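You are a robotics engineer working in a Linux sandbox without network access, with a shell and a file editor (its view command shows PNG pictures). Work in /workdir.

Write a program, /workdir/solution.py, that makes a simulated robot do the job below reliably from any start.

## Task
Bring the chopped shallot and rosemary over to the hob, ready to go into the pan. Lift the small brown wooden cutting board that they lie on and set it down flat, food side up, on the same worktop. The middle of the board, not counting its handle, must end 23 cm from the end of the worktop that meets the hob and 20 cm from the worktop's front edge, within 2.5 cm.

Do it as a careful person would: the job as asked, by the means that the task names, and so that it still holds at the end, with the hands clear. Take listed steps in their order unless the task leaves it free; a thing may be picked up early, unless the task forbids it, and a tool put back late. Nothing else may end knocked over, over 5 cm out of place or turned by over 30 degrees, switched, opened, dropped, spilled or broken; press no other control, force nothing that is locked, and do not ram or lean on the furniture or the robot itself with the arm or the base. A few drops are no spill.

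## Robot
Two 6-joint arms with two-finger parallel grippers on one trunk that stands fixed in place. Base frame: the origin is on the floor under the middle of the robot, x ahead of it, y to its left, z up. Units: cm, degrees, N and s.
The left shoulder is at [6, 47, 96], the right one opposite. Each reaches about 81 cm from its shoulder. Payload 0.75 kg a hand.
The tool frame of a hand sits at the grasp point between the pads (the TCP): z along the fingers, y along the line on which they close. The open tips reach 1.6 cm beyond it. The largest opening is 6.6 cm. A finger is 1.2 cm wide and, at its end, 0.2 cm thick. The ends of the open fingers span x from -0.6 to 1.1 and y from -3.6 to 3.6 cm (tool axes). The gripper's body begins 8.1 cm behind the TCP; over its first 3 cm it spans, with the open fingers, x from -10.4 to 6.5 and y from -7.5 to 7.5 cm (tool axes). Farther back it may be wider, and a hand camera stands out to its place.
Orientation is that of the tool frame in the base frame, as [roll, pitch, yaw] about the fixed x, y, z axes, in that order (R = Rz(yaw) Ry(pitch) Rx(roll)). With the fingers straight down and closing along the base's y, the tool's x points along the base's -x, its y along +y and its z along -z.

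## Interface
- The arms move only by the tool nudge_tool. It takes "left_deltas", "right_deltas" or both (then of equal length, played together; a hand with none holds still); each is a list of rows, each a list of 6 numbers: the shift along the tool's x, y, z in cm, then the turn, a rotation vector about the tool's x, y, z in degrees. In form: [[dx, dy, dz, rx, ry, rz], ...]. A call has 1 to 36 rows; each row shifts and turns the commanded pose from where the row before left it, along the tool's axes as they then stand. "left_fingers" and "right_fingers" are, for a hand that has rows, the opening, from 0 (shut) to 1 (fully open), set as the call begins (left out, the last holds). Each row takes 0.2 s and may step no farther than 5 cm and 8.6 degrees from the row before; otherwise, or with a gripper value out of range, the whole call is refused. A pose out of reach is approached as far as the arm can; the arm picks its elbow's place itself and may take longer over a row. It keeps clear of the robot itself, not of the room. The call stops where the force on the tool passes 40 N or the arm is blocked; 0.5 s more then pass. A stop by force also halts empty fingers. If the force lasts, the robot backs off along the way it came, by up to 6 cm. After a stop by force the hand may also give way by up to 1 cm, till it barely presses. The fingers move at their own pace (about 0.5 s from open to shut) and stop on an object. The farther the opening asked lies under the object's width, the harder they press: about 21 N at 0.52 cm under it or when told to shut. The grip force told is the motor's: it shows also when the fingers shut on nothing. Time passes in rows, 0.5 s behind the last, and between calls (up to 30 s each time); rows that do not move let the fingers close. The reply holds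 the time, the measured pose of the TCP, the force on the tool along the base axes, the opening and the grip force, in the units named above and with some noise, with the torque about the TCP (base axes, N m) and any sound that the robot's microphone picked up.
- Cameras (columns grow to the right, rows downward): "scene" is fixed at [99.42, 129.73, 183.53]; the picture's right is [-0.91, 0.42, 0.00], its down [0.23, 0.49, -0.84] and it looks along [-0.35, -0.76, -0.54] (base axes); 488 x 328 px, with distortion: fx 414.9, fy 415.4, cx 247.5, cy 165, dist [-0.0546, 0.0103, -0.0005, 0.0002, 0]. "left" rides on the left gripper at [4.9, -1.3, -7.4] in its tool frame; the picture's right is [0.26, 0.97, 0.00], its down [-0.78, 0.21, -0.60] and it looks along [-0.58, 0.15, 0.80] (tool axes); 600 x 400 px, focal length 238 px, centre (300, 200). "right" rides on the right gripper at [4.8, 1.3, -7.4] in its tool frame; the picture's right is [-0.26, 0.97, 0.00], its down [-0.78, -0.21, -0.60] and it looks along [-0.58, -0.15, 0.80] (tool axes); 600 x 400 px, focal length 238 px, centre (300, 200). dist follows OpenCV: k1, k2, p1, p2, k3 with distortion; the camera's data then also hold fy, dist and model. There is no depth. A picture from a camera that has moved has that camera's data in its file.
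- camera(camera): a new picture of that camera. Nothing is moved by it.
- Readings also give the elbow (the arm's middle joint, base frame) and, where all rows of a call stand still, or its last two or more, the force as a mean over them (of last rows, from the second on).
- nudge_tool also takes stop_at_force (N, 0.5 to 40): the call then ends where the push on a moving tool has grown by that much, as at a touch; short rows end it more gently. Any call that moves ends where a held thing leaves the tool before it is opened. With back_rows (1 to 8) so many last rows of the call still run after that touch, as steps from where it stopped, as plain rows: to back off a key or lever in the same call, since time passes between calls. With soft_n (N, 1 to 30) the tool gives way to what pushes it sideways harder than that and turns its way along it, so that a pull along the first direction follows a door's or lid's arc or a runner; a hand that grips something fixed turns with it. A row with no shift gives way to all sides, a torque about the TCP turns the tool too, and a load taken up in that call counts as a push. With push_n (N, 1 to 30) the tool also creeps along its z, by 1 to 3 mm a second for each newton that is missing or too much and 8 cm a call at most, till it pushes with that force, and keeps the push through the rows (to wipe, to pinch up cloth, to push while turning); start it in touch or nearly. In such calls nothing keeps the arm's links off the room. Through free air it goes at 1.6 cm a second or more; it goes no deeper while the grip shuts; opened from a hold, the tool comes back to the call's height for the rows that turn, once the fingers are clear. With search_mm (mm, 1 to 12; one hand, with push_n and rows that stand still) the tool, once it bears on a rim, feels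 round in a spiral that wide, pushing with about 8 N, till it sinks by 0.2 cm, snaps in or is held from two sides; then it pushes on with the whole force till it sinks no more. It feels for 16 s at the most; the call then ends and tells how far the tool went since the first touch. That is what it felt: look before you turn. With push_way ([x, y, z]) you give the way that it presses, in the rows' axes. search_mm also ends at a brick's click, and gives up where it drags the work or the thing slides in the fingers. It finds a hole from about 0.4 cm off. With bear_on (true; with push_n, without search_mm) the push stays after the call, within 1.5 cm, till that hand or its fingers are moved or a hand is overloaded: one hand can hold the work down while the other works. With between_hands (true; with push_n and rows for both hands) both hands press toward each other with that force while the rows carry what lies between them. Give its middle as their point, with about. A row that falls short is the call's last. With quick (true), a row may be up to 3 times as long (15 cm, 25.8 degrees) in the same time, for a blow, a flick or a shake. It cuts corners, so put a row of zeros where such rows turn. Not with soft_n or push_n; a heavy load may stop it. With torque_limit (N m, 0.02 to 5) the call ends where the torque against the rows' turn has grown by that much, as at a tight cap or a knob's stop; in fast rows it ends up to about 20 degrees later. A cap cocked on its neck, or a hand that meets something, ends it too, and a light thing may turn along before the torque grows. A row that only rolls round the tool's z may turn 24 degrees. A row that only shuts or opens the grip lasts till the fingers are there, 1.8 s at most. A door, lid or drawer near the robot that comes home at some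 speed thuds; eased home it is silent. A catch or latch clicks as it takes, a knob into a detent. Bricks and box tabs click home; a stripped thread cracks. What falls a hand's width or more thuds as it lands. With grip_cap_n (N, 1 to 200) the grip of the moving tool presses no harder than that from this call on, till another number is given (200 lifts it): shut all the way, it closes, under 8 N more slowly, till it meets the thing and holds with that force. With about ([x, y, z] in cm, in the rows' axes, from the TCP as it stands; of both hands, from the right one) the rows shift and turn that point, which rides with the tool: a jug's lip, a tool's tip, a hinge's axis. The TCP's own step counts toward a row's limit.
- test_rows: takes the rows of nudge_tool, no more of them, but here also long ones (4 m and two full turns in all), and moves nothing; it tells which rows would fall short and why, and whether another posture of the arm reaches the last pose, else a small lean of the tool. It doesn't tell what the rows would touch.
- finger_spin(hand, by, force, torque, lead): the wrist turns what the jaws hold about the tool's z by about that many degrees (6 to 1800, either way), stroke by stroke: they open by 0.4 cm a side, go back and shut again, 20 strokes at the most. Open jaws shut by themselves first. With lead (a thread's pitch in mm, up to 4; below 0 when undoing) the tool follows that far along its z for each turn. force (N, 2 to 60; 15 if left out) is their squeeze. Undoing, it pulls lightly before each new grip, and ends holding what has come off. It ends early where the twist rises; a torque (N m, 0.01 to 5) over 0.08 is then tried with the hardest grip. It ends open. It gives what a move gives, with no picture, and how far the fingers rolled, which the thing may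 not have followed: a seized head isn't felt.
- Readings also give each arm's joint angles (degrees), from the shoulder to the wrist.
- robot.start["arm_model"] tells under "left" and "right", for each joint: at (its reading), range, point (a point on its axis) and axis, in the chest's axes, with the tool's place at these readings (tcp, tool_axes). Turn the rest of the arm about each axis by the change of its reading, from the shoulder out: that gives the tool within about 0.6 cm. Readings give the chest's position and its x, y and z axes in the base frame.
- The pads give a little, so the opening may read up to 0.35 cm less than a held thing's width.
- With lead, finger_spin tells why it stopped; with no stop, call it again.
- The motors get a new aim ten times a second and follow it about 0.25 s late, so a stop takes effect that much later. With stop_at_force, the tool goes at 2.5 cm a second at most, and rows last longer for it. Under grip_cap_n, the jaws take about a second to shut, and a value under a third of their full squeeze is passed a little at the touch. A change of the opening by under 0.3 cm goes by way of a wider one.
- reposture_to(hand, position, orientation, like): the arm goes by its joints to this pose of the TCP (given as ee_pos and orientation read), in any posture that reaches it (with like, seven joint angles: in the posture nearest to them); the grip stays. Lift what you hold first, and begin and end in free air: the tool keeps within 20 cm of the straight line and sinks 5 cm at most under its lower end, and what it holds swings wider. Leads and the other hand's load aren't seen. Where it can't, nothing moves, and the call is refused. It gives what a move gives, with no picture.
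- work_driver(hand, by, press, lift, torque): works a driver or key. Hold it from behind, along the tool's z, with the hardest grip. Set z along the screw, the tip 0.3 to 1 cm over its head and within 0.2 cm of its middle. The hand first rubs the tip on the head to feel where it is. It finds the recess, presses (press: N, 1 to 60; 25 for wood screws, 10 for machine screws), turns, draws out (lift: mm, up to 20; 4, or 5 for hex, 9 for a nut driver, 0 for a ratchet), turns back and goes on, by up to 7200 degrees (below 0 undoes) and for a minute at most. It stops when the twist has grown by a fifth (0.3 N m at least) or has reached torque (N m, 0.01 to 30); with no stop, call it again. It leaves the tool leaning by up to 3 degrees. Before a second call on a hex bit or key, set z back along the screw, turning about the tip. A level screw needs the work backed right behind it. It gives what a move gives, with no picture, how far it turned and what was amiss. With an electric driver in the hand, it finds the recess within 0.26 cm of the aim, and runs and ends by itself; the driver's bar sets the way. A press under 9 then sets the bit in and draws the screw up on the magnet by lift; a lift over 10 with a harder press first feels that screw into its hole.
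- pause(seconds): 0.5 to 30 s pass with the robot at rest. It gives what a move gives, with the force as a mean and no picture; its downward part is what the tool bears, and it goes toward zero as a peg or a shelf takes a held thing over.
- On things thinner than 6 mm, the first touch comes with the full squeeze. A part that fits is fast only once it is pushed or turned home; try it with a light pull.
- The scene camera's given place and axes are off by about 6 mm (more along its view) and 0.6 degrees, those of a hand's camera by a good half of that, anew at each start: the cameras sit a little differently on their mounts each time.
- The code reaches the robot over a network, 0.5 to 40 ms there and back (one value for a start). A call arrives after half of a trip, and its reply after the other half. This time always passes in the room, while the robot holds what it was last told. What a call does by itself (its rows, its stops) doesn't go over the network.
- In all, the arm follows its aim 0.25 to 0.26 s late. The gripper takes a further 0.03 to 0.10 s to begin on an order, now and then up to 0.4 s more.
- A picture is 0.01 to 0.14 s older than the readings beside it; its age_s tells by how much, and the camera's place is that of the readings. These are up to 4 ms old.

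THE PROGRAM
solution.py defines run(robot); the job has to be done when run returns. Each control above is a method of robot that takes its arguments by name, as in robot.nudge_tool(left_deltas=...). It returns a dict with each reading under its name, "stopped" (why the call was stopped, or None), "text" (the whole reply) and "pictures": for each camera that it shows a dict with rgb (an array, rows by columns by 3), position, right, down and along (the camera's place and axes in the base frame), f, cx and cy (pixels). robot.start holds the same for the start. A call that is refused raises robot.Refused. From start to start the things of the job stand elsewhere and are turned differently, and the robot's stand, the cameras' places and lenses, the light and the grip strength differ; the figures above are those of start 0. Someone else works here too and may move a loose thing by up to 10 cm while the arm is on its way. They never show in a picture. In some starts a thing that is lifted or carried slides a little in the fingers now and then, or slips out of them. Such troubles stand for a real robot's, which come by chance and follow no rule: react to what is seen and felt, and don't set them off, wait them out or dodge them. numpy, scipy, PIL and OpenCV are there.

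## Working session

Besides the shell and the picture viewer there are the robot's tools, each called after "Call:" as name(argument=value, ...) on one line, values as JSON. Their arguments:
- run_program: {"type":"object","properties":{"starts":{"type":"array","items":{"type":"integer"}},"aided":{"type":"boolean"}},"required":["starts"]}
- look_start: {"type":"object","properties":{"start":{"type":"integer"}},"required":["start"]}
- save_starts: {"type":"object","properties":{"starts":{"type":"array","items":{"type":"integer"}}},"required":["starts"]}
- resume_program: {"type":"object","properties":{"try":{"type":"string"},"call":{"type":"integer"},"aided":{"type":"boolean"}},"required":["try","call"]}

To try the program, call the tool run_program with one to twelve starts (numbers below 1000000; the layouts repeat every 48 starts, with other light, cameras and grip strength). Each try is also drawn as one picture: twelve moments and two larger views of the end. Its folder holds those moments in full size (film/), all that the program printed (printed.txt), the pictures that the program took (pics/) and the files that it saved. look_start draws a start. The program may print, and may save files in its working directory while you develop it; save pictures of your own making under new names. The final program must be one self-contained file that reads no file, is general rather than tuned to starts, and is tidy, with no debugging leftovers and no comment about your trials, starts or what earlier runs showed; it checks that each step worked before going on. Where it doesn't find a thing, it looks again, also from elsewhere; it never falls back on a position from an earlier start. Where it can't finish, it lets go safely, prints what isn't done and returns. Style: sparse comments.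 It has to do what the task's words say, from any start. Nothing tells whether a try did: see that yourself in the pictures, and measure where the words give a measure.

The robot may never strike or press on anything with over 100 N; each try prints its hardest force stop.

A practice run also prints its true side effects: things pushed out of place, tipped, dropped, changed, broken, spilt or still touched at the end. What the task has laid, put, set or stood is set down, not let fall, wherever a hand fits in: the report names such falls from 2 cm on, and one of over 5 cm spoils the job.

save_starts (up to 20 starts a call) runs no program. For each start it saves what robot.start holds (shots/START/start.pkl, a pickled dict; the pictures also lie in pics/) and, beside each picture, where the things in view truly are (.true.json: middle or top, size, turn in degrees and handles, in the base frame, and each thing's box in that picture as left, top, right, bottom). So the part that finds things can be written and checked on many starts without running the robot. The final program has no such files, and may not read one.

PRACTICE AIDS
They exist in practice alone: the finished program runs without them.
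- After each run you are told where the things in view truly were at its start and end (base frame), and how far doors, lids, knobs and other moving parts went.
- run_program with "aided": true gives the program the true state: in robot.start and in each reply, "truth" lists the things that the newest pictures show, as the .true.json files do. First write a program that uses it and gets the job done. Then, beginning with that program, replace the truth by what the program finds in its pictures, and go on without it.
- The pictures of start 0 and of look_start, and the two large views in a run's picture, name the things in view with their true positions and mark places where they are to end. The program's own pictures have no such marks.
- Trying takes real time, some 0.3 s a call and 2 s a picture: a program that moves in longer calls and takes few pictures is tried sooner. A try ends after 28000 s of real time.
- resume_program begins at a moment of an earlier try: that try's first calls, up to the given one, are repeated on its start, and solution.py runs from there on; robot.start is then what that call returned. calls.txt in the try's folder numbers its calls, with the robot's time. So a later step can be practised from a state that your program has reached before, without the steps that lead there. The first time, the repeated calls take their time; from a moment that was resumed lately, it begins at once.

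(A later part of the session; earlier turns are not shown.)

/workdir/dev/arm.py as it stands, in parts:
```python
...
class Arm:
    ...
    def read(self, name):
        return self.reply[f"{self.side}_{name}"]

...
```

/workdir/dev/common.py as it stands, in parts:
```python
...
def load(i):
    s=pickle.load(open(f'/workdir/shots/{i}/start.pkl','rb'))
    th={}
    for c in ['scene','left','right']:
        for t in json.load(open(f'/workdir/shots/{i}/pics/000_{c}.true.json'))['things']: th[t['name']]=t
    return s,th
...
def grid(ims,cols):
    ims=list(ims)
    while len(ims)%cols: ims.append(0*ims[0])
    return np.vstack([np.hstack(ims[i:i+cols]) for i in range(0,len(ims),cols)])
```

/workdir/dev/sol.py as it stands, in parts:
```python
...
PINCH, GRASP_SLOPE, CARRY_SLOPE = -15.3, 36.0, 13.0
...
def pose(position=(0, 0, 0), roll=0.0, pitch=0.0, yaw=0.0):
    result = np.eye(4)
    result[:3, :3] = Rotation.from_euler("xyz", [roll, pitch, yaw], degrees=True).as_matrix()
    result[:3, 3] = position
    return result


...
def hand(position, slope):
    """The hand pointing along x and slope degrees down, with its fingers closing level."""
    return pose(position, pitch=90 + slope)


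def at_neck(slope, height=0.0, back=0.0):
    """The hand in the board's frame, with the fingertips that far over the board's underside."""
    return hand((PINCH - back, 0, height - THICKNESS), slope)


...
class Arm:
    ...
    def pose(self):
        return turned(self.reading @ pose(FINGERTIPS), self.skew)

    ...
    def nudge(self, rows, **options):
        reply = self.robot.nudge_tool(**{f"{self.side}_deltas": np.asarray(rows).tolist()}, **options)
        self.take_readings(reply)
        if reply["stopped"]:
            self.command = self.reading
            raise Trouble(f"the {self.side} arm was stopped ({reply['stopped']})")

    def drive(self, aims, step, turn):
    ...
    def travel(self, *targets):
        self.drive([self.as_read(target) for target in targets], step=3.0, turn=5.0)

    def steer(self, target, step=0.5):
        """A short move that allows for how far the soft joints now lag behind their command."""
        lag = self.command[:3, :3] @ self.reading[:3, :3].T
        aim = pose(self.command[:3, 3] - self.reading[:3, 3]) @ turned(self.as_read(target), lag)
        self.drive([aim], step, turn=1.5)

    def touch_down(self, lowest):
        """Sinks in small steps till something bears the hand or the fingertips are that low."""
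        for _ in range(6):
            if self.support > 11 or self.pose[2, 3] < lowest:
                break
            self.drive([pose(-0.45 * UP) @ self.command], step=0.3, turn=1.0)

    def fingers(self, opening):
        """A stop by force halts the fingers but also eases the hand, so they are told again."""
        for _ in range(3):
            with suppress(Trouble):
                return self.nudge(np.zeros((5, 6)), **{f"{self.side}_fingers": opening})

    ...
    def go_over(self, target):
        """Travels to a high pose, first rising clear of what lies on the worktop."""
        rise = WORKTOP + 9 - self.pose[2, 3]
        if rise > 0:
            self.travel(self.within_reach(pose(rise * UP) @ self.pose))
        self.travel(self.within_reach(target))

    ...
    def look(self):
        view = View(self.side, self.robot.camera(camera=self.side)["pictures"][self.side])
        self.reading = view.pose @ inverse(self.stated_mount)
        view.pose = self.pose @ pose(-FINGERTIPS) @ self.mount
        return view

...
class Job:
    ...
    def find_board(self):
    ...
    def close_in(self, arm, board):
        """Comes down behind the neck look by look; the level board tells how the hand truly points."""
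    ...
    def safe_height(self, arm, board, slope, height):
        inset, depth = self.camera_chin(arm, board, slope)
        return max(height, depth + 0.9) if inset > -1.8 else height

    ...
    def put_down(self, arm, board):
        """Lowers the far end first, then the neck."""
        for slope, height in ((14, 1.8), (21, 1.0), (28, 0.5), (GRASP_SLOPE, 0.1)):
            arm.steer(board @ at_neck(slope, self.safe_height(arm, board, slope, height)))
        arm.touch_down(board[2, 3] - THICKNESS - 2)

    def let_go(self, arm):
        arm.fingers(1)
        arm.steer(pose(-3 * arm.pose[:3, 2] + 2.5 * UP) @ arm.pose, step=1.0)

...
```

View /workdir/dev/o.png

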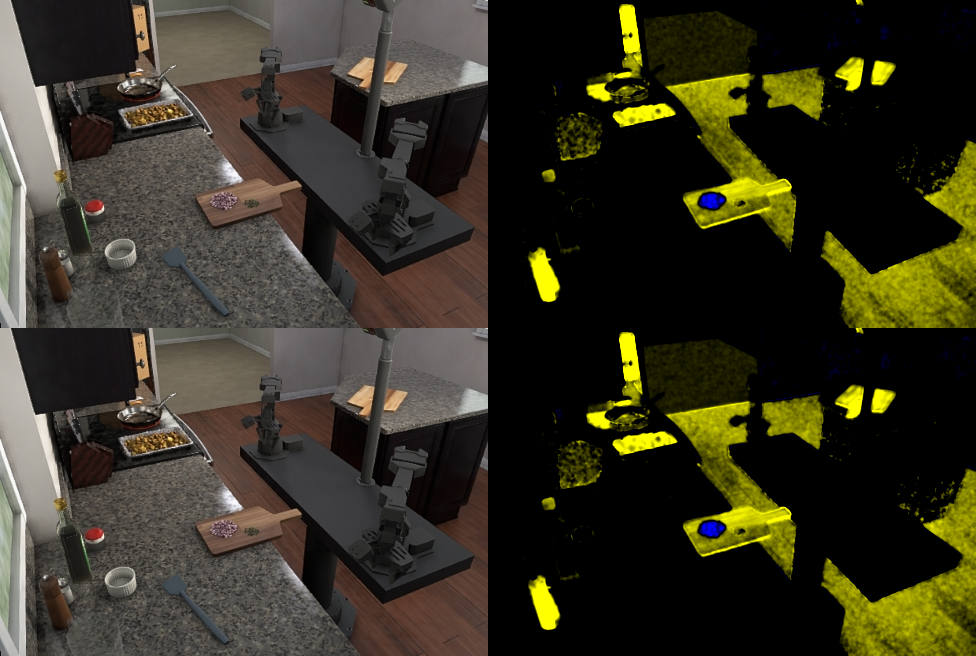

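```bash
cd /workdir; for d in runs/00* runs/01[0-4]*; do echo $d $(ls $d/pics | grep -c "right.png"); done; for d in runs/014*; do echo $d; cut -c1-170 $d/printed.txt | head -8; done; sed -n 1,12p dev/e10.py
```

```text
runs/004_start23 1
runs/005_start0 8
runs/006_start0 18
runs/007_start0 25
runs/008_start0 10
runs/009_start0 21
runs/010_start0 2
runs/011_start0 10
runs/012_start0 12
runs/013_start0 1
runs/014_start10 13
runs/014_start12 12
runs/014_start16 1
runs/014_start18 1
runs/014_start10
32 -0.4 q0.65 F33 fz11 (d9.0 h-0.0 s31 f0.0 g4.35) (d9.2 h-0.9 s10 f2.9 g4.35) fails at 19
45 -0.4 q0.34 F32 fz22 (d8.3 h0.6 s43 f0.0 g4.47) (d8.2 h0.3 s7 f1.0 g4.39) fails at 19
60 -0.4 q0.26 F33 fz14 (d9.9 h0.1 s59 f0.0 g4.45) (d10.0 h-0.1 s6 f0.0 g4.39)
24 -0.4 q0.59 F33 fz10 (d9.2 h-0.0 s23 f0.0 g4.39) (d9.4 h-1.1 s9 f3.2 g4.39) fails at 19
45 0.3 q0.59 F33 fz1 (d9.1 h0.2 s45 f0.0 g4.39) (d9.2 h-0.1 s13 f3.2 g4.39) fails at 19
32 0.3 q0.59 F33 fz4 (d9.2 h0.3 s32 f0.0 g4.38) (d9.3 h0.2 s13 f3.1 g4.38) fails at 19
runs/014_start12
32 -0.4 q0.71 F33 fz15 (d9.4 h0.2 s31 f0.0 g4.38) (d9.6 h-0.4 s10 f2.9 g4.37) fails at 19
STOP nd): the held thing left the tool; the comman
45 -0.4 q0.64 F34 fz13 (d9.2 h0.0 s44 f0.0 g4.38) LOST
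60 -0.4 q0.69 F32 fz10 (d9.1 h0.0 s59 f0.0 g4.39) (d9.6 h-0.3 s11 f2.9 g4.39) fails at 19
24 -0.4 q0.68 F33 fz16 (d9.6 h0.2 s23 f0.0 g4.36) (d9.7 h-0.9 s8 f3.1 g4.35) fails at 19
45 0.3 q0.68 F33 fz0 (d9.3 h0.2 s45 f0.0 g4.36) (d9.6 h0.3 s13 f3.0 g4.36) fails at 19
32 0.3 q0.69 F33 fz4 (d9.4 h0.3 s32 f0.0 g4.41) (d9.6 h0.2 s13 f3.0 g4.40) fails at 19
runs/014_start16
STOP nd): the force on the tool passed its limit a
Traceback (most recent call last):
  File "solution.py", line 335, in run
    for back,up in ((-1.5,0.1),(-0.6,0),(0,0)): L.move(L.allowing_for_sag(B@pose((back,0,up))@grasp),step=0.4)
runs/014_start18
STOP nd): the force on the tool passed its limit a
Traceback (most recent call last):
  File "solution.py", line 335, in run
    for back,up in ((-1.5,0.1),(-0.6,0),(0,0)): L.move(L.allowing_for_sag(B@pose((back,0,up))@grasp),step=0.4)
def look_at(eye,target,mount):
    ray=unit(target-eye);down=unit(np.cross(ray,[0,1,0]));cam=pose(eye);cam[:3,:3]=np.column_stack([np.cross(down,ray),down,ray])
    return cam@pose(roll=-24)@inverse(mount)
def run(robot):
    L=Arm(robot,'left');A=Arm(robot,'right')
    G=true_pose(truth(robot.start))
    w=[t for t in robot.start['truth'] if 'worktop' in t['name']][0]['top'];C=np.array([w[0]-21,w[1]-22,91.4])
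    mount=inverse(A.pose)@View('right',robot.start['pictures']['right']).pose
    K=L
    if C[1]<-50: K=A
    else: L.move(G@tool_pose((-21,0,15),55,0))
    S=np.array([6,-47,91.4])
```

```bash
cd /workdir/dev; python - <<'E'
from common import *
import glob
fs=sorted(glob.glob('../runs/014_start10/pics/*_right.png'))[1:7]
cv2.imwrite('o.png',grid([(255*(cv2.resize(cv2.imread(f)[::-1,::-1][170:400,150:495],(520,346),interpolation=cv2.INTER_CUBIC)/255.)**0.6).astype('uint8') for f in fs],3))
E
```

```text
(no output)
```

View /workdir/dev/o.png

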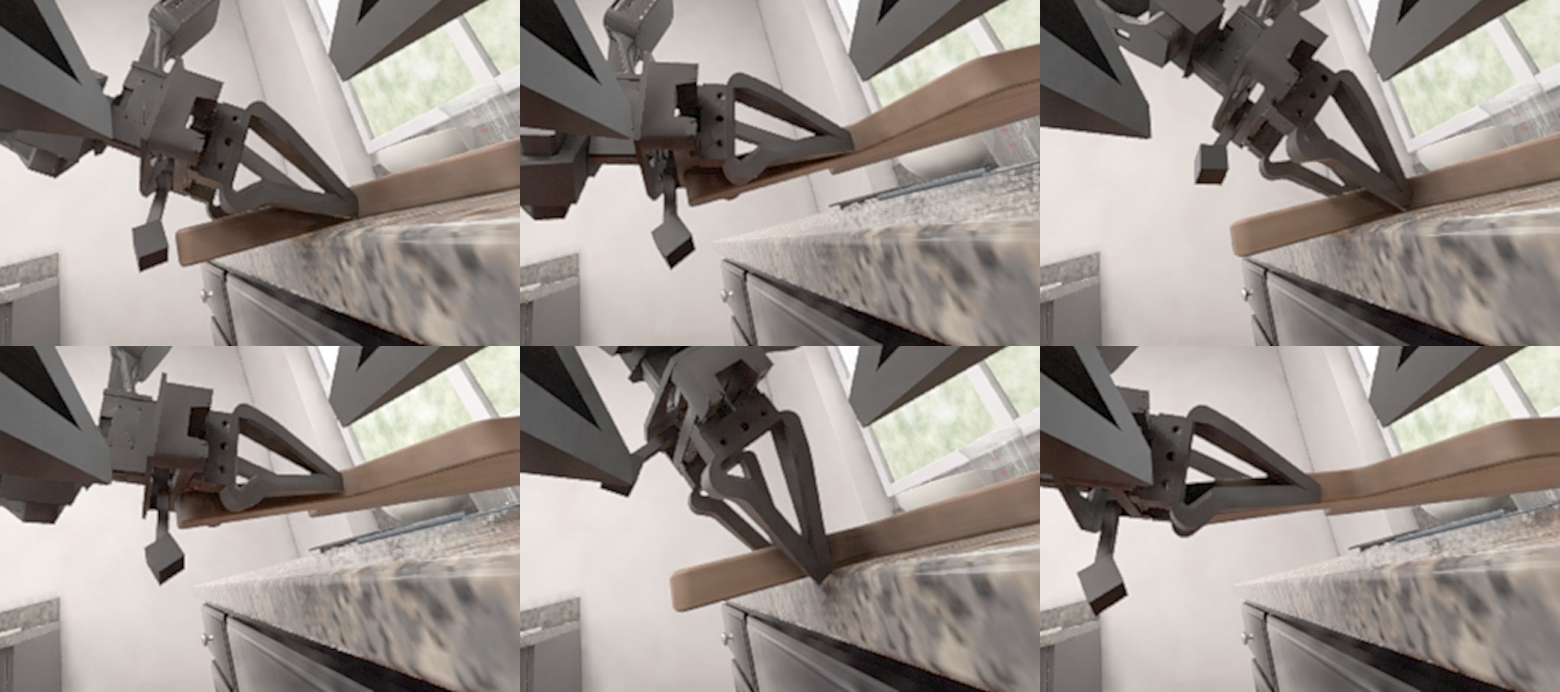

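```bash
cd /workdir/dev; cat > e11.py <<'E'


class _T:
    def __init__(s,r): s.r=r;s.start=r.start;s.Refused=r.Refused;s.t=None
    def __getattr__(s,name):
        def call(**k):
            r=getattr(s.r,name)(**k)
            t=[t for t in r.get('truth',[]) if t['name']=='small cutting board']
            if t: s.t=t[0]
            if 'left_finger_force' in r: s.F=r['left_finger_force']
            return r
        return call
def run(robot):
    robot=_T(robot);job=Job(robot);L,A=job.arms
    w=[t for t in robot.start['truth'] if 'worktop' in t['name']][0]['top'];job.worktop=pose((w[0]-21,w[1]-22,91.4))
    def st(): t=robot.t;return 'x%.1f f%.1f t%.1f g%.2f'%(t['centre'][0],t['foot_top_z'][0]-91.4,t['foot_top_z'][1]-93.1,L.gap)
    for n,(slope,h) in enumerate(CASES):
        try:
            board=job.find_board()
            if n==0: home=board
            board=job.close_in(L,board)
            if n==0 and SIDE:
                A.travel(home@pose((-21,-25,14),yaw=70)@hand((0,0,0),40),home@pose((-19,-12,2.5),yaw=85)@hand((0,0,0),8))
            out=[st()]
            for height, back in ((2.0, 1.8), (1.0+h/2, 0.8), (0.3+h, 0.15), (h, 0.0),(h,0.0),(h,0.0)):
                L.steer(board @ at_neck(slope, height, back), step=0.4)
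            rel=inverse(board)@L.pose;out.append('est(d%.2f h%.2f)'%(rel[0,3]+25,rel[2,3]+1.7))
            L.nudge(np.zeros((7,6)),left_fingers=0,grip_cap_n=CAP);out.append('F%.0f '%robot.F+st())
            L.look()
            if SIDE: A.look()
            for s,z in ((slope,2.2),(23,2),(16,2.9),(12.5,2.9),(11.5,2.9)): L.steer(board@at_neck(s,z))
            out.append('| '+st())
            if SIDE: A.look()
            if robot.t['foot_top_z'][0]>91.6:
                L.steer(pose((0,-8,0))@board@at_neck(11.5,2.9),step=1.2)
                board=pose((home-job.find_board())[:3,3]*[0,0,0]-[0.7,0,0])@board if False else pose((-0.7,0,0))@board
                L.steer(board@at_neck(11.5,2.9),step=1.2);out.append('| '+st())
            job.put_down(L,board);out.append('| '+st())
        except Trouble as e: out.append(str(e)[-90:-40])
        print(slope,h,*out)
        job.let_go(L);L.go_over(home@at_neck(55,17,12))
E
(cat sol.py; echo 'SIDE=True;CAP=200;CASES=((36,-0.1),(36,-0.5),(36,-0.9),(36,-1.3),(30,-0.5),(30,-0.9))'; cat e11.py) > ../solution.py
```

```text
(no output)
```

Call:
run_program(starts=[5], aided=true)

```text
start 5: the program ran to its end; ended at 246 s after 219 calls; force stops 0; side effects: none; picture: runs/020_start5/film.png
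truly, at the start (base frame, cm): small cutting board middle [43.2, 17.9, 92.2], turned 0.0 degrees; stove-side worktop top [66.0, -18.0, 91.4], turned -90.0 degrees
truly, at the end (base frame, cm): small cutting board middle [44.6, 17.3, 92.2], turned 13.0 degrees; stove-side worktop top [66.0, -18.0, 91.4], turned -90.0 degrees
truly, parts that move: cutlery drawer slides from 0 (shut) to 420 (open) mm: 0 at the start, 0 to 0 on the way, 0 at the end
36 -0.1 x43.2 f0.0 t0.0 g6.60 est(d9.70 h-0.22) F20 x43.5 f0.0 t0.0 g4.37 | x43.5 f0.0 t2.4 g4.39 | x43.3 f-4.2 t3.5 g4.37
36 -0.5 x43.4 f0.0 t0.0 g6.58 est(d9.67 h-0.74) F20 x43.7 f0.0 t0.0 g4.40 | x43.7 f0.0 t2.4 g4.39 | x43.6 f-4.1 t3.5 g4.37
36 -0.9 x43.7 f0.0 t0.0 g6.56 est(d9.77 h-0.85) F20 x44.2 f0.0 t0.0 g4.38 | x44.0 f0.0 t2.4 g4.41 | x44.0 f-4.1 t3.7 g4.41
36 -1.3 x44.2 f0.0 t0.0 g6.56 est(d9.71 h-1.41) F20 x44.2 f0.0 t0.0 g4.39 | x43.7 f1.9 t11.0 g4.36 | x42.6 f1.0 t10.4 g4.36 | x43.9 f0.0 t1.3 g4.36
30 -0.5 x44.1 f0.0 t0.0 g6.60 est(d9.76 h-0.55) F20 x44.4 f0.0 t0.0 g4.39 | x44.3 f0.0 t2.4 g4.42 | x44.1 f-4.3 t3.9 g4.40
30 -0.9 x44.3 f0.0 t0.0 g6.60 est(d9.64 h-1.07) F20 x44.6 f0.0 t0.0 g4.38 | x44.5 f0.0 t2.3 g4.38 | x44.4 f-4.6 t4.3 g4.38
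```

```bash
cd /workdir/dev; python - <<'E'
from common import *
import glob
fs=sorted(glob.glob('../runs/020_start5/pics/*_right.png'))
fs=[fs[i] for i in (1,5,7,2,6,8)]
cv2.imwrite('o.png',grid([(255*(cv2.resize(cv2.imread(f)[::-1,::-1][150:400,110:485],(525,350),interpolation=cv2.INTER_CUBIC)/255.)**0.6).astype('uint8') for f in fs],3))
E
```

```text
(no output)
```

View /workdir/dev/o.png

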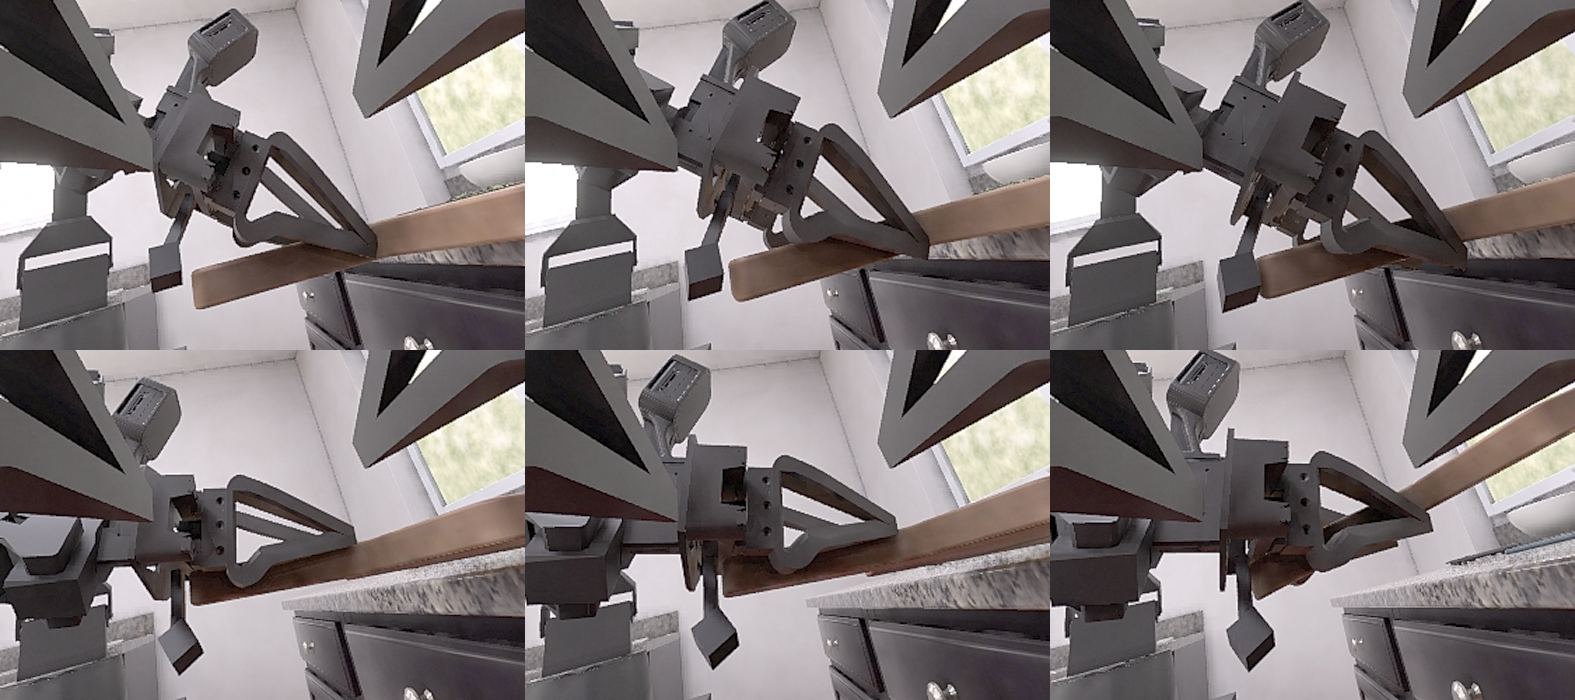

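```bash
cd /workdir/dev; python - <<'E'
s=open('e11.py').read()
i=s.index('def run(robot)')
open('e_t.py','w').write(s[:i])
open('e12.py','w').write('''
def run(robot):
    robot=_T(robot);job=Job(robot);L,A=job.arms
    w=[t for t in robot.start['truth'] if 'worktop' in t['name']][0]['top'];job.worktop=pose((w[0]-21,w[1]-22,91.4))
    def st(): t=robot.t;return 'x%.1f f%.1f t%.1f g%.2f'%(t['centre'][0],t['foot_top_z'][0]-91.4,t['foot_top_z'][1]-93.1,L.gap)
    for n,(slope,h,seat,fwd) in enumerate(CASES):
        try:
            board=job.find_board()
            if n==0: home=board
            board=job.close_in(L,board)
            if n==0 and SIDE:
                A.travel(home@pose((-21,-25,14),yaw=70)@hand((0,0,0),40),home@pose((-18,-10,3.5),yaw=85)@hand((0,0,0),8))
            out=[st()]
            for height, back in ((2.5, 1.8), (1.0+h/2, 0.8), (0.3+h, 0.15), (h, 0.0),(h,0.0)):
                L.steer(board @ at_neck(slope, height, back), step=0.4)
            if TABLE: L.touch_down(board[2,3]-1.8)
            if seat:
                L.fingers(0.72)
                L.drive([pose(seat*board[:3,0])@L.command],0.2,1)
            rel=inverse(board)@L.pose;out.append('est(d%.2f h%.2f)'%(rel[0,3]+25,rel[2,3]+1.7))
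            for k in range(3):
                with suppress(Trouble): L.nudge(np.zeros((7,6)),left_fingers=0,grip_cap_n=CAP);break
            out.append('F%.0f '%robot.F+st())
            rel=inverse(board)@L.pose;held=board@pose((rel[0,3]-PINCH,rel[1,3],0))
            if SIDE: A.look()
            for k,(s,z) in enumerate(((slope,2.2),(23,2),(16,2.9),(12.5,2.9),(11,2.9))): L.steer(held@at_neck(s,job.safe_height(L,held,s,z),-fwd*min(k+1,3)/3))
            out.append('| '+st())
            if SIDE: A.look()
            board=pose((-0.5,0,0))@board
            L.steer(board@at_neck(11,job.safe_height(L,board,11,2.5)))
            if robot.t['foot_top_z'][0]>91.6:
                for cap in range(int(min(robot.F,CAP))-1,7,-1):
                    L.nudge(np.zeros((5,6)),left_fingers=0,grip_cap_n=cap)
                    if robot.t['foot_top_z'][0]<91.6: break
                out.append('fails at %d'%cap)
            for s,z in ((21,1.5),(30,1.0)): L.steer(board@at_neck(s,job.safe_height(L,board,s,z)))
        except Trouble as e: out.append(str(e)[-90:-40])
        print(slope,h,seat,fwd,*out)
        job.let_go(L);L.go_over(home@at_neck(55,17,12))
''')
E
(cat sol.py; echo 'TABLE=False;SIDE=True;CAP=200;CASES=((36,-0.3,1.0,0),(36,-0.3,1.0,1.0),(50,-0.3,0,0),(50,-0.3,1.0,1.0),(28,-0.3,1.0,1.0),(65,-0.3,1.0,1.0),(36,-0.7,1.0,1.0))'; cat e_t.py e12.py) > ../solution.py
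```

```text
(no output)
```

Call:
run_program(starts=[5], aided=true)

```text
start 5: the program ran to its end; ended at 256 s after 196 calls; force stops 0; side effects: none; picture: runs/021_start5/film.png
truly, at the start (base frame, cm): small cutting board middle [43.2, 17.9, 92.2], turned 0.0 degrees; stove-side worktop top [66.0, -18.0, 91.4], turned -90.0 degrees
truly, at the end (base frame, cm): small cutting board middle [42.5, 21.2, 92.2], turned 0.0 degrees; stove-side worktop top [66.0, -18.0, 91.4], turned -90.0 degrees
truly, parts that move: baking top drawer slides from 0 (shut) to 420 (open) mm: 0 at the start, 0 to 0 on the way, 0 at the end
36 -0.3 1.0 0 x43.2 f0.0 t0.0 g6.60 est(d10.28 h-0.56) F20 x44.2 f0.0 t0.0 g4.44 | x44.3 f0.0 t2.5 g4.40 w 6 (left hand): the held thing left the tool; the
36 -0.3 1.0 1.0 x43.0 f0.0 t0.0 g6.59 est(d10.45 h-0.21) F20 x44.2 f0.0 t0.0 g4.40 | x45.2 f0.0 t2.4 g4.40 w 4 (left hand): the held thing left the tool; the
50 -0.3 0 0 x42.9 f0.0 t0.0 g6.59 est(d9.88 h-0.31) F20 x43.4 f0.0 t0.0 g4.43 | x43.6 f0.0 t2.4 g4.42
50 -0.3 1.0 1.0 x42.6 f0.0 t0.0 g6.59 est(d10.40 h-0.39) F20 x43.6 f0.0 t0.0 g4.40 | x44.8 f0.0 t2.4 g4.37 w 5 (left hand): the held thing left the tool; the
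28 -0.3 1.0 1.0 x42.7 f0.0 t0.0 g6.57 est(d10.53 h-0.31) F20 x44.0 f0.0 t0.0 g4.38 | x44.9 f0.0 t2.3 g4.39 w 5 (left hand): the held thing left the tool; the
65 -0.3 1.0 1.0 x42.7 f0.0 t0.0 g6.55 est(d10.32 h-0.62) F20 x43.6 f0.0 t0.0 g4.44 | x45.0 f0.0 t2.4 g4.37 w 5 (left hand): the held thing left the tool; the
36 -0.7 1.0 1.0 x42.7 f0.0 t0.0 g6.62 est(d10.44 h-0.93) F20 x43.9 f0.0 t0.0 g4.36 | x44.9 f0.0 t2.4 g4.39 w 4 (left hand): the held thing left the tool; the
```

```bash
cd /workdir/dev; sed -i 's/for n,(slope,h,seat,fwd) in/for n,(slope,h,seat,fwd,CAP) in/; s/if TABLE: L.touch_down/if (inverse(job.worktop)@L.pose)[0,3]>0: L.touch_down/' e12.py
(cat sol.py; echo 'SIDE=False;CASES=[(36,-0.2,0,0,c) for c in (24,22,20,18,16)]'; cat e_t.py e12.py) > ../solution.py
```

```text
(no output)
```

Call:
run_program(starts=[8,0,53], aided=true)

```text
start 8: the program ran to its end; ended at 169 s after 125 calls; force stops 0; side effects: prep board tipped; prep board on the floor; prep board doesn't lie flat; picture: runs/022_start8/film.png
truly, at the start (base frame, cm): small cutting board middle [38.8, 17.9, 92.2], turned 0.0 degrees; stove-side worktop top [61.0, -18.0, 91.4], turned -90.0 degrees
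truly, at the end (base frame, cm): stove-side worktop top [61.0, -18.0, 91.4], turned -90.0 degrees; roast potato piece middle [44.4, -53.1, 93.5], turned -90.0 degrees; roast potato piece middle [45.5, -50.5, 93.4], turned -84.0 degrees; roast potato piece middle [47.2, -50.9, 93.6], turned -33.0 degrees; roast potato piece middle [46.7, -52.6, 93.4], turned -89.0 degrees; roast potato piece middle [46.0, -55.2, 93.2], turned -90.0 degrees; roast potato piece middle [45.0, -58.8, 93.5], turned -90.0 degrees; roast potato piece middle [48.6, -51.4, 93.2], turned -89.0 degrees; roast potato piece middle [48.1, -55.6, 93.5], turned -64.0 degrees; roast potato piece middle [48.5, -54.0, 93.6], turned -90.0 degrees; roast potato piece middle [49.7, -49.3, 93.6], turned -90.0 degrees; roast potato piece middle [45.6, -60.9, 93.2], turned -90.0 degrees; roast potato piece middle [47.8, -57.3, 93.1], turned -90.0 degrees; roast potato piece middle [51.2, -50.5, 94.2], turned -81.0 degrees; roast potato piece middle [47.4, -59.5, 93.5], turned -90.0 degrees; roast potato piece middle [47.2, -61.2, 94.0], turned -48.0 degrees
36 -0.2 0 0 x38.8 f0.0 t0.0 g6.62 est(d9.75 h-0.24) F20 x38.9 f-0.1 t0.1 g4.39 | x38.4 f0.0 t1.9 g4.37
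36 -0.2 0 0 x38.1 f0.0 t0.0 g6.60 est(d9.85 h-0.26) F20 x38.2 f0.0 t0.0 g4.36 | x37.7 f0.0 t2.3 g4.38
36 -0.2 0 0 x37.2 f0.0 t0.0 g6.63 est(d9.73 h-0.25) F20 x37.3 f0.0 t0.0 g4.37 | x36.9 f0.0 t2.2 g4.40
36 -0.2 0 0 x36.5 f0.0 t0.0 g6.59 est(d9.74 h-0.30) F17 x36.6 f0.0 t0.0 g4.38 | x36.2 f0.0 t2.4 g4.40
36 -0.2 0 0 x36.5 f0.0 t0.0 g6.59 est(d9.74 h-0.30) F17 x36.6 f0.0 t0.0 g4.38 | x36.2 f0.0 t2.4 g4.40 the board with t

start 0: the program ran to its end; ended at 186 s after 140 calls; force stops 0; side effects: none; picture: runs/022_start0/film.png
truly, at the start (base frame, cm): small cutting board middle [47.3, 19.8, 92.2], turned 0.0 degrees; stove-side worktop top [66.0, -23.0, 91.4], turned -90.0 degrees
truly, at the end (base frame, cm): small cutting board middle [43.7, 16.5, 92.2], turned -5.0 degrees; stove-side worktop top [66.0, -23.0, 91.4], turned -90.0 degrees
truly, parts that move: baking top drawer slides from 0 (shut) to 420 (open) mm: 0 at the start, 0 to 0 on the way, 0 at the end
36 -0.2 0 0 x47.3 f0.0 t0.0 g6.61 est(d9.80 h-0.14) F21 x47.7 f0.0 t0.0 g4.38 | x47.3 f2.3 t6.0 g4.38 fails at 15
36 -0.2 0 0 x46.6 f0.0 t0.0 g6.59 est(d9.79 h-0.12) F21 x47.0 f0.0 t0.0 g4.40 | x46.6 f2.3 t5.7 g4.36 fails at 15
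36 -0.2 0 0 x45.9 f0.0 t0.0 g6.58 est(d9.82 h-0.05) F21 x46.4 f0.0 t0.1 g4.39 | x45.9 f2.2 t5.0 g4.38 fails at 15
36 -0.2 0 0 x45.3 f0.0 t0.0 g6.62 est(d9.74 h-0.34) F17 x45.4 f0.0 t0.0 g4.40 | x44.8 f0.0 t2.2 g4.40
36 -0.2 0 0 x44.4 f0.0 t0.0 g6.59 est(d9.73 h-0.07) F15 x44.6 f0.0 t0.0 g4.37 | x44.1 f0.0 t2.4 g4.44

start 53: the program ran to its end; ended at 173 s after 132 calls; force stops 0; side effects: none; picture: runs/022_start53/film.png
truly, at the start (base frame, cm): small cutting board middle [43.2, 17.9, 92.2], turned 0.0 degrees; stove-side worktop top [66.0, -18.0, 91.4], turned -90.0 degrees
truly, at the end (base frame, cm): small cutting board middle [42.2, 19.6, 92.2], turned 5.0 degrees; stove-side worktop top [66.0, -18.0, 91.4], turned -90.0 degrees
36 -0.2 0 0 x43.2 f0.0 t0.0 g6.59 est(d9.76 h-0.17) F19 x43.6 f0.0 t0.0 g4.38 | x43.7 f2.1 t6.7 g4.38 w 4 (left hand): the held thing left the tool; the
36 -0.2 0 0 x43.3 f0.0 t0.0 g6.57 est(d9.76 h-0.27) F20 x43.7 f0.0 t0.0 g4.38 | x43.7 f1.9 t7.1 g4.37 fails at 17
36 -0.2 0 0 x43.0 f0.0 t0.0 g6.60 est(d9.78 h-0.16) F20 x43.6 f0.0 t0.0 g4.40 | x43.7 f1.9 t6.6 g4.35 fails at 17
36 -0.2 0 0 x42.8 f0.0 t0.0 g6.57 est(d9.68 h-0.31) F17 x43.2 f0.0 t0.0 g4.38 | x43.2 f0.0 t2.1 g4.40
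36 -0.2 0 0 x42.5 f0.0 t0.0 g6.57 est(d9.73 h-0.18) F17 x43.0 f0.0 t0.0 g4.41 | x43.0 f0.0 t2.1 g4.41
```

```bash
cd /workdir/dev; cat > e13.py <<'E'

def run(robot):
    robot=_T(robot);job=Job(robot);L,A=job.arms
    board=job.close_in(L,job.find_board())
    for height, back in ((2.5, 1.8), (1.0, 0.8), (0.3, 0.5), (0.2, 0.5)):
        L.steer(board @ at_neck(36, height, back), step=0.4)
    def seq(*vs,**k):
        out=[]
        for v in vs:
            L.nudge(np.zeros((6,6)),left_fingers=v,**k);out.append('%.2f:%.1f(%.2f)'%(v,robot.F,L.gap))
        print(k,*out)
    seq(1,0,0,0)
    seq(1,.6,1,.55,1,.45,1,.3,1,.1)
    seq(.95,0,.9,0,.85,0,.8,0,.75,0,.7,0)
    seq(1,.64,.58,.5,.4,.3,.1,0)
    seq(1,0,1,.4,grip_cap_n=30)
    seq(1,0,1,.4,grip_cap_n=100)
    seq(1,0,grip_cap_n=200)
    seq(1)
E
cat sol.py e_t.py e13.py > ../solution.py
```

```text
(no output)
```

Call:
run_program(starts=[5,17], aided=true)

```text
start 5: the program ran to its end; ended at 99 s after 56 calls; force stops 0; side effects: none; picture: runs/023_start5/film.png
truly, at the start (base frame, cm): small cutting board middle [43.2, 17.9, 92.2], turned 0.0 degrees; stove-side worktop top [66.0, -18.0, 91.4], turned -90.0 degrees
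truly, at the end (base frame, cm): small cutting board middle [43.2, 17.9, 92.2], turned 0.0 degrees; stove-side worktop top [66.0, -18.0, 91.4], turned -90.0 degrees
{} 1.00:0.0(6.60) 0.00:20.2(4.38) 0.00:19.4(4.38) 0.00:19.7(4.38)
{} 1.00:0.1(6.57) 0.60:19.5(4.37) 1.00:0.0(6.58) 0.55:19.8(4.39) 1.00:0.0(6.57) 0.45:19.8(4.38) 1.00:0.0(6.58) 0.30:19.9(4.37) 1.00:0.1(6.57) 0.10:19.5(4.39)
{} 0.95:0.1(6.29) 0.00:19.7(4.37) 0.90:0.1(6.01) 0.00:20.1(4.35) 0.85:0.2(5.58) 0.00:20.0(4.37) 0.80:0.1(5.29) 0.00:20.5(4.38) 0.75:0.1(5.01) 0.00:20.1(4.39) 0.70:0.0(4.60) 0.00:19.8(4.39)
{} 1.00:0.1(6.62) 0.64:7.7(4.40) 0.58:19.4(4.39) 0.50:20.0(4.39) 0.40:19.4(4.39) 0.30:19.5(4.39) 0.10:19.7(4.39) 0.00:19.6(4.39)
{'grip_cap_n': 30} 1.00:0.0(6.59) 0.00:20.3(4.39) 1.00:0.0(6.57) 0.40:19.9(4.38)
{'grip_cap_n': 100} 1.00:0.0(6.58) 0.00:19.3(4.38) 1.00:0.0(6.59) 0.40:20.3(4.38)
{'grip_cap_n': 200} 1.00:0.1(6.59) 0.00:19.8(4.41)
{} 1.00:0.1(6.58)

start 17: the program ran to its end; ended at 97 s after 56 calls; force stops 0; side effects: none; picture: runs/023_start17/film.png
truly, at the start (base frame, cm): small cutting board middle [42.4, 13.9, 92.2], turned 0.0 degrees; stove-side worktop top [51.0, -3.0, 91.4], turned -90.0 degrees; roast potato piece middle [35.5, -35.5, 93.4], turned -84.0 degrees; roast potato piece middle [37.2, -35.9, 93.6], turned -33.0 degrees; roast potato piece middle [38.6, -36.4, 93.2], turned -89.0 degrees; roast potato piece middle [34.4, -38.1, 93.5], turned -90.0 degrees; roast potato piece middle [36.7, -37.6, 93.4], turned -89.0 degrees; roast potato piece middle [38.5, -39.0, 93.6], turned -90.0 degrees; roast potato piece middle [47.8, -34.6, 93.2], turned -90.0 degrees; roast potato piece middle [36.0, -40.2, 93.2], turned -90.0 degrees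; roast potato piece middle [47.2, -35.9, 93.9], turned -140.0 degrees; roast potato piece middle [38.1, -40.6, 93.5], turned -64.0 degrees; roast potato piece middle [49.7, -35.8, 93.3], turned -88.0 degrees; cutlery drawer middle [52.3, 0.8, 77.5], slid to 0.0 (shut 0.0, open 42.0); roast potato piece middle [37.8, -42.3, 93.1], turned -90.0 degrees; roast potato piece middle [50.9, -36.8, 93.7], turned -94.0 degrees
truly, at the end (base frame, cm): small cutting board middle [42.4, 13.9, 92.2], turned 0.0 degrees; stove-side worktop top [51.0, -3.0, 91.4], turned -90.0 degrees; cutlery drawer middle [52.3, 0.8, 77.5], slid to 0.0 (shut 0.0, open 42.0); roast potato piece middle [35.5, -35.5, 93.4], turned -84.0 degrees; roast potato piece middle [37.2, -35.9, 93.6], turned -33.0 degrees; roast potato piece middle [38.6, -36.4, 93.2], turned -89.0 degrees; roast potato piece middle [34.4, -38.1, 93.5], turned -90.0 degrees; roast potato piece middle [36.7, -37.6, 93.4], turned -89.0 degrees; roast potato piece middle [38.5, -39.0, 93.6], turned -90.0 degrees; roast potato piece middle [47.8, -34.6, 93.2], turned -90.0 degrees; roast potato piece middle [36.0, -40.2, 93.2], turned -90.0 degrees; roast potato piece middle [47.2, -35.9, 93.9], turned -140.0 degrees; roast potato piece middle [38.1, -40.6, 93.5], turned -64.0 degrees; roast potato piece middle [49.7, -35.8, 93.3], turned -88.0 degrees; roast potato piece middle [37.8, -42.3, 93.1], turned -90.0 degrees; roast potato piece middle [50.9, -36.8, 93.7], turned -94.0 degrees
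truly, parts that move: cutlery drawer slides from 0 (shut) to 420 (open) mm: 0 at the start, 0 to 0 on the way, 0 at the end
{} 1.00:0.1(6.60) 0.00:32.7(4.39) 0.00:33.2(4.39) 0.00:32.8(4.39)
{} 1.00:0.0(6.57) 0.60:19.3(4.38) 1.00:0.1(6.58) 0.55:32.7(4.40) 1.00:0.1(6.55) 0.45:32.9(4.39) 1.00:0.1(6.56) 0.30:32.6(4.37) 1.00:0.1(6.55) 0.10:33.1(4.39)
{} 0.95:0.1(6.29) 0.00:33.0(4.36) 0.90:0.1(6.00) 0.00:32.6(4.37) 0.85:0.0(5.57) 0.00:33.1(4.37) 0.80:0.0(5.30) 0.00:33.2(4.38) 0.75:0.1(4.95) 0.00:33.2(4.38) 0.70:0.1(4.61) 0.00:33.6(4.36)
{} 1.00:0.1(6.59) 0.64:10.0(4.41) 0.58:26.1(4.38) 0.50:33.0(4.37) 0.40:32.6(4.37) 0.30:32.9(4.37) 0.10:32.6(4.37) 0.00:33.3(4.37)
{'grip_cap_n': 30} 1.00:0.0(6.57) 0.00:32.7(4.36) 1.00:0.0(6.57) 0.40:32.8(4.36)
{'grip_cap_n': 100} 1.00:0.0(6.55) 0.00:32.6(4.37) 1.00:0.0(6.58) 0.40:32.9(4.38)
{'grip_cap_n': 200} 1.00:0.0(6.60) 0.00:32.8(4.38)
{} 1.00:0.1(6.59)
```

```bash
cd /workdir/dev; cat > ../solution.py <<'E'
def run(robot):
    z=[[0]*6]*8
    f=[robot.nudge_tool(left_deltas=z,right_deltas=z,left_fingers=0,right_fingers=0) for _ in range(3)]
    print('%.1f %.1f'%(sum(r['left_finger_force'] for r in f)/3,sum(r['right_finger_force'] for r in f)/3))
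E
python - <<'E'
from common import *
o=[]
for i in range(48):
    t=load(i)[1];o.append((round(t['stove-side worktop']['top'][0]-21-(t['small cutting board']['centre'][0]-19.5),1),i))
print(sorted(o))
E
```

```text
[(-5.6, 34), (-4.9, 33), (-3.8, 37), (-2.5, 45), (-1.8, 30), (-1.7, 14), (-1.3, 27), (-1.0, 46), (-0.4, 13), (-0.4, 41), (-0.2, 29), (0.2, 15), (0.3, 47), (0.8, 43), (1.4, 7), (2.5, 6), (3.3, 36), (3.6, 1), (3.8, 42), (4.1, 38), (4.3, 11), (5.3, 20), (6.8, 32), (6.9, 16), (6.9, 35), (7.0, 3), (7.0, 4), (7.0, 40), (7.1, 12), (7.1, 17), (7.1, 24), (7.2, 2), (7.2, 44), (7.3, 9), (7.3, 10), (7.3, 19), (7.3, 28), (7.4, 18), (7.5, 21), (7.5, 31), (7.6, 25), (17.2, 0), (17.4, 22), (17.5, 39), (17.7, 26), (19.8, 23), (20.7, 8), (21.3, 5)]
```

Call:
run_program(starts=[53,101,149,197,245,293,341,389,437,485,533,581], aided=true)

```text
start 53: the program ran to its end; ended at 7 s after 3 calls; force stops 0; side effects: none; picture: runs/024_start53/film.png
truly, at the start (base frame, cm): small cutting board middle [43.2, 17.9, 92.2], turned 0.0 degrees; stove-side worktop top [66.0, -18.0, 91.4], turned -90.0 degrees
truly, at the end (base frame, cm): small cutting board middle [43.2, 17.9, 92.2], turned 0.0 degrees; stove-side worktop top [66.0, -18.0, 91.4], turned -90.0 degrees
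26.0 23.6

start 101: the program ran to its end; ended at 7 s after 3 calls; force stops 0; side effects: none; picture: runs/024_start101/film.png
truly, at the start (base frame, cm): small cutting board middle [43.2, 17.9, 92.2], turned 0.0 degrees; stove-side worktop top [66.0, -18.0, 91.4], turned -90.0 degrees
truly, at the end (base frame, cm): small cutting board middle [43.2, 17.9, 92.2], turned 0.0 degrees; stove-side worktop top [66.0, -18.0, 91.4], turned -90.0 degrees
24.1 24.1

start 149: the program ran to its end; ended at 7 s after 3 calls; force stops 0; side effects: none; picture: runs/024_start149/film.png
truly, at the start (base frame, cm): small cutting board middle [43.2, 17.9, 92.2], turned 0.0 degrees; stove-side worktop top [66.0, -18.0, 91.4], turned -90.0 degrees
truly, at the end (base frame, cm): small cutting board middle [43.2, 17.9, 92.2], turned 0.0 degrees; stove-side worktop top [66.0, -18.0, 91.4], turned -90.0 degrees
13.5 13.8

start 197: the program ran to its end; ended at 7 s after 3 calls; force stops 0; side effects: none; picture: runs/024_start197/film.png
truly, at the start (base frame, cm): small cutting board middle [43.2, 17.9, 92.2], turned 0.0 degrees; stove-side worktop top [66.0, -18.0, 91.4], turned -90.0 degrees
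truly, at the end (base frame, cm): small cutting board middle [43.2, 17.9, 92.2], turned 0.0 degrees; stove-side worktop top [66.0, -18.0, 91.4], turned -90.0 degrees
23.9 25.1

start 245: the program ran to its end; ended at 7 s after 3 calls; force stops 0; side effects: none; picture: runs/024_start245/film.png
truly, at the start (base frame, cm): small cutting board middle [43.2, 17.9, 92.2], turned 0.0 degrees; stove-side worktop top [66.0, -18.0, 91.4], turned -90.0 degrees; roast potato piece middle [50.5, -50.5, 93.4], turned -84.0 degrees; roast potato piece middle [52.2, -50.9, 93.6], turned -33.0 degrees; roast potato piece middle [54.7, -49.3, 93.6], turned -90.0 degrees; roast potato piece middle [49.4, -53.1, 93.5], turned -90.0 degrees
truly, at the end (base frame, cm): small cutting board middle [43.2, 17.9, 92.2], turned 0.0 degrees; stove-side worktop top [66.0, -18.0, 91.4], turned -90.0 degrees; roast potato piece middle [50.5, -50.5, 93.4], turned -84.0 degrees; roast potato piece middle [52.2, -50.9, 93.6], turned -33.0 degrees; roast potato piece middle [54.7, -49.3, 93.6], turned -90.0 degrees; roast potato piece middle [49.4, -53.1, 93.5], turned -90.0 degrees
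25.3 25.8

start 293: the program ran to its end; ended at 7 s after 3 calls; force stops 0; side effects: none; picture: runs/024_start293/film.png
truly, at the start (base frame, cm): small cutting board middle [43.2, 17.9, 92.2], turned 0.0 degrees; stove-side worktop top [66.0, -18.0, 91.4], turned -90.0 degrees
truly, at the end (base frame, cm): small cutting board middle [43.2, 17.9, 92.2], turned 0.0 degrees; stove-side worktop top [66.0, -18.0, 91.4], turned -90.0 degrees
23.6 23.6

start 341: the program ran to its end; ended at 7 s after 3 calls; force stops 0; side effects: none; picture: runs/024_start341/film.png
truly, at the start (base frame, cm): small cutting board middle [43.2, 17.9, 92.2], turned 0.0 degrees; stove-side worktop top [66.0, -18.0, 91.4], turned -90.0 degrees
truly, at the end (base frame, cm): small cutting board middle [43.2, 17.9, 92.2], turned 0.0 degrees; stove-side worktop top [66.0, -18.0, 91.4], turned -90.0 degrees
26.0 25.6

start 389: the program ran to its end; ended at 7 s after 3 calls; force stops 0; side effects: none; picture: runs/024_start389/film.png
truly, at the start (base frame, cm): small cutting board middle [43.2, 17.9, 92.2], turned 0.0 degrees; stove-side worktop top [66.0, -18.0, 91.4], turned -90.0 degrees
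truly, at the end (base frame, cm): small cutting board middle [43.2, 17.9, 92.2], turned 0.0 degrees; stove-side worktop top [66.0, -18.0, 91.4], turned -90.0 degrees
25.9 25.8

start 437: the program ran to its end; ended at 7 s after 3 calls; force stops 0; side effects: none; picture: runs/024_start437/film.png
truly, at the start (base frame, cm): small cutting board middle [43.2, 17.9, 92.2], turned 0.0 degrees; stove-side worktop top [66.0, -18.0, 91.4], turned -90.0 degrees
truly, at the end (base frame, cm): small cutting board middle [43.2, 17.9, 92.2], turned 0.0 degrees; stove-side worktop top [66.0, -18.0, 91.4], turned -90.0 degrees
19.2 21.3

start 485: the program ran to its end; ended at 7 s after 3 calls; force stops 0; side effects: none; picture: runs/024_start485/film.png
truly, at the start (base frame, cm): small cutting board middle [43.2, 17.9, 92.2], turned 0.0 degrees; stove-side worktop top [66.0, -18.0, 91.4], turned -90.0 degrees; roast potato piece middle [52.2, -50.9, 93.6], turned -33.0 degrees; roast potato piece middle [54.7, -49.3, 93.6], turned -90.0 degrees; roast potato piece middle [49.4, -53.1, 93.5], turned -90.0 degrees; roast potato piece middle [53.6, -51.4, 93.2], turned -89.0 degrees; roast potato piece middle [56.2, -50.4, 94.2], turned -81.0 degrees; roast potato piece middle [57.4, -49.7, 93.3], turned -91.0 degrees
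truly, at the end (base frame, cm): small cutting board middle [43.2, 17.9, 92.2], turned 0.0 degrees; stove-side worktop top [66.0, -18.0, 91.4], turned -90.0 degrees; roast potato piece middle [52.2, -50.9, 93.6], turned -33.0 degrees; roast potato piece middle [54.7, -49.3, 93.6], turned -90.0 degrees; roast potato piece middle [49.4, -53.1, 93.5], turned -90.0 degrees; roast potato piece middle [56.2, -50.4, 94.2], turned -81.0 degrees; roast potato piece middle [57.4, -49.7, 93.3], turned -91.0 degrees
17.3 15.3

start 533: the program ran to its end; ended at 7 s after 3 calls; force stops 0; side effects: none; picture: runs/024_start533/film.png
truly, at the start (base frame, cm): small cutting board middle [43.2, 17.9, 92.2], turned 0.0 degrees; stove-side worktop top [66.0, -18.0, 91.4], turned -90.0 degrees
truly, at the end (base frame, cm): small cutting board middle [43.2, 17.9, 92.2], turned 0.0 degrees; stove-side worktop top [66.0, -18.0, 91.4], turned -90.0 degrees
25.5 25.9

start 581: the program ran to its end; ended at 7 s after 3 calls; force stops 0; side effects: none; picture: runs/024_start581/film.png
truly, at the start (base frame, cm): small cutting board middle [43.2, 17.9, 92.2], turned 0.0 degrees; stove-side worktop top [66.0, -18.0, 91.4], turned -90.0 degrees
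truly, at the end (base frame, cm): small cutting board middle [43.2, 17.9, 92.2], turned 0.0 degrees; stove-side worktop top [66.0, -18.0, 91.4], turned -90.0 degrees
25.8 25.5
```

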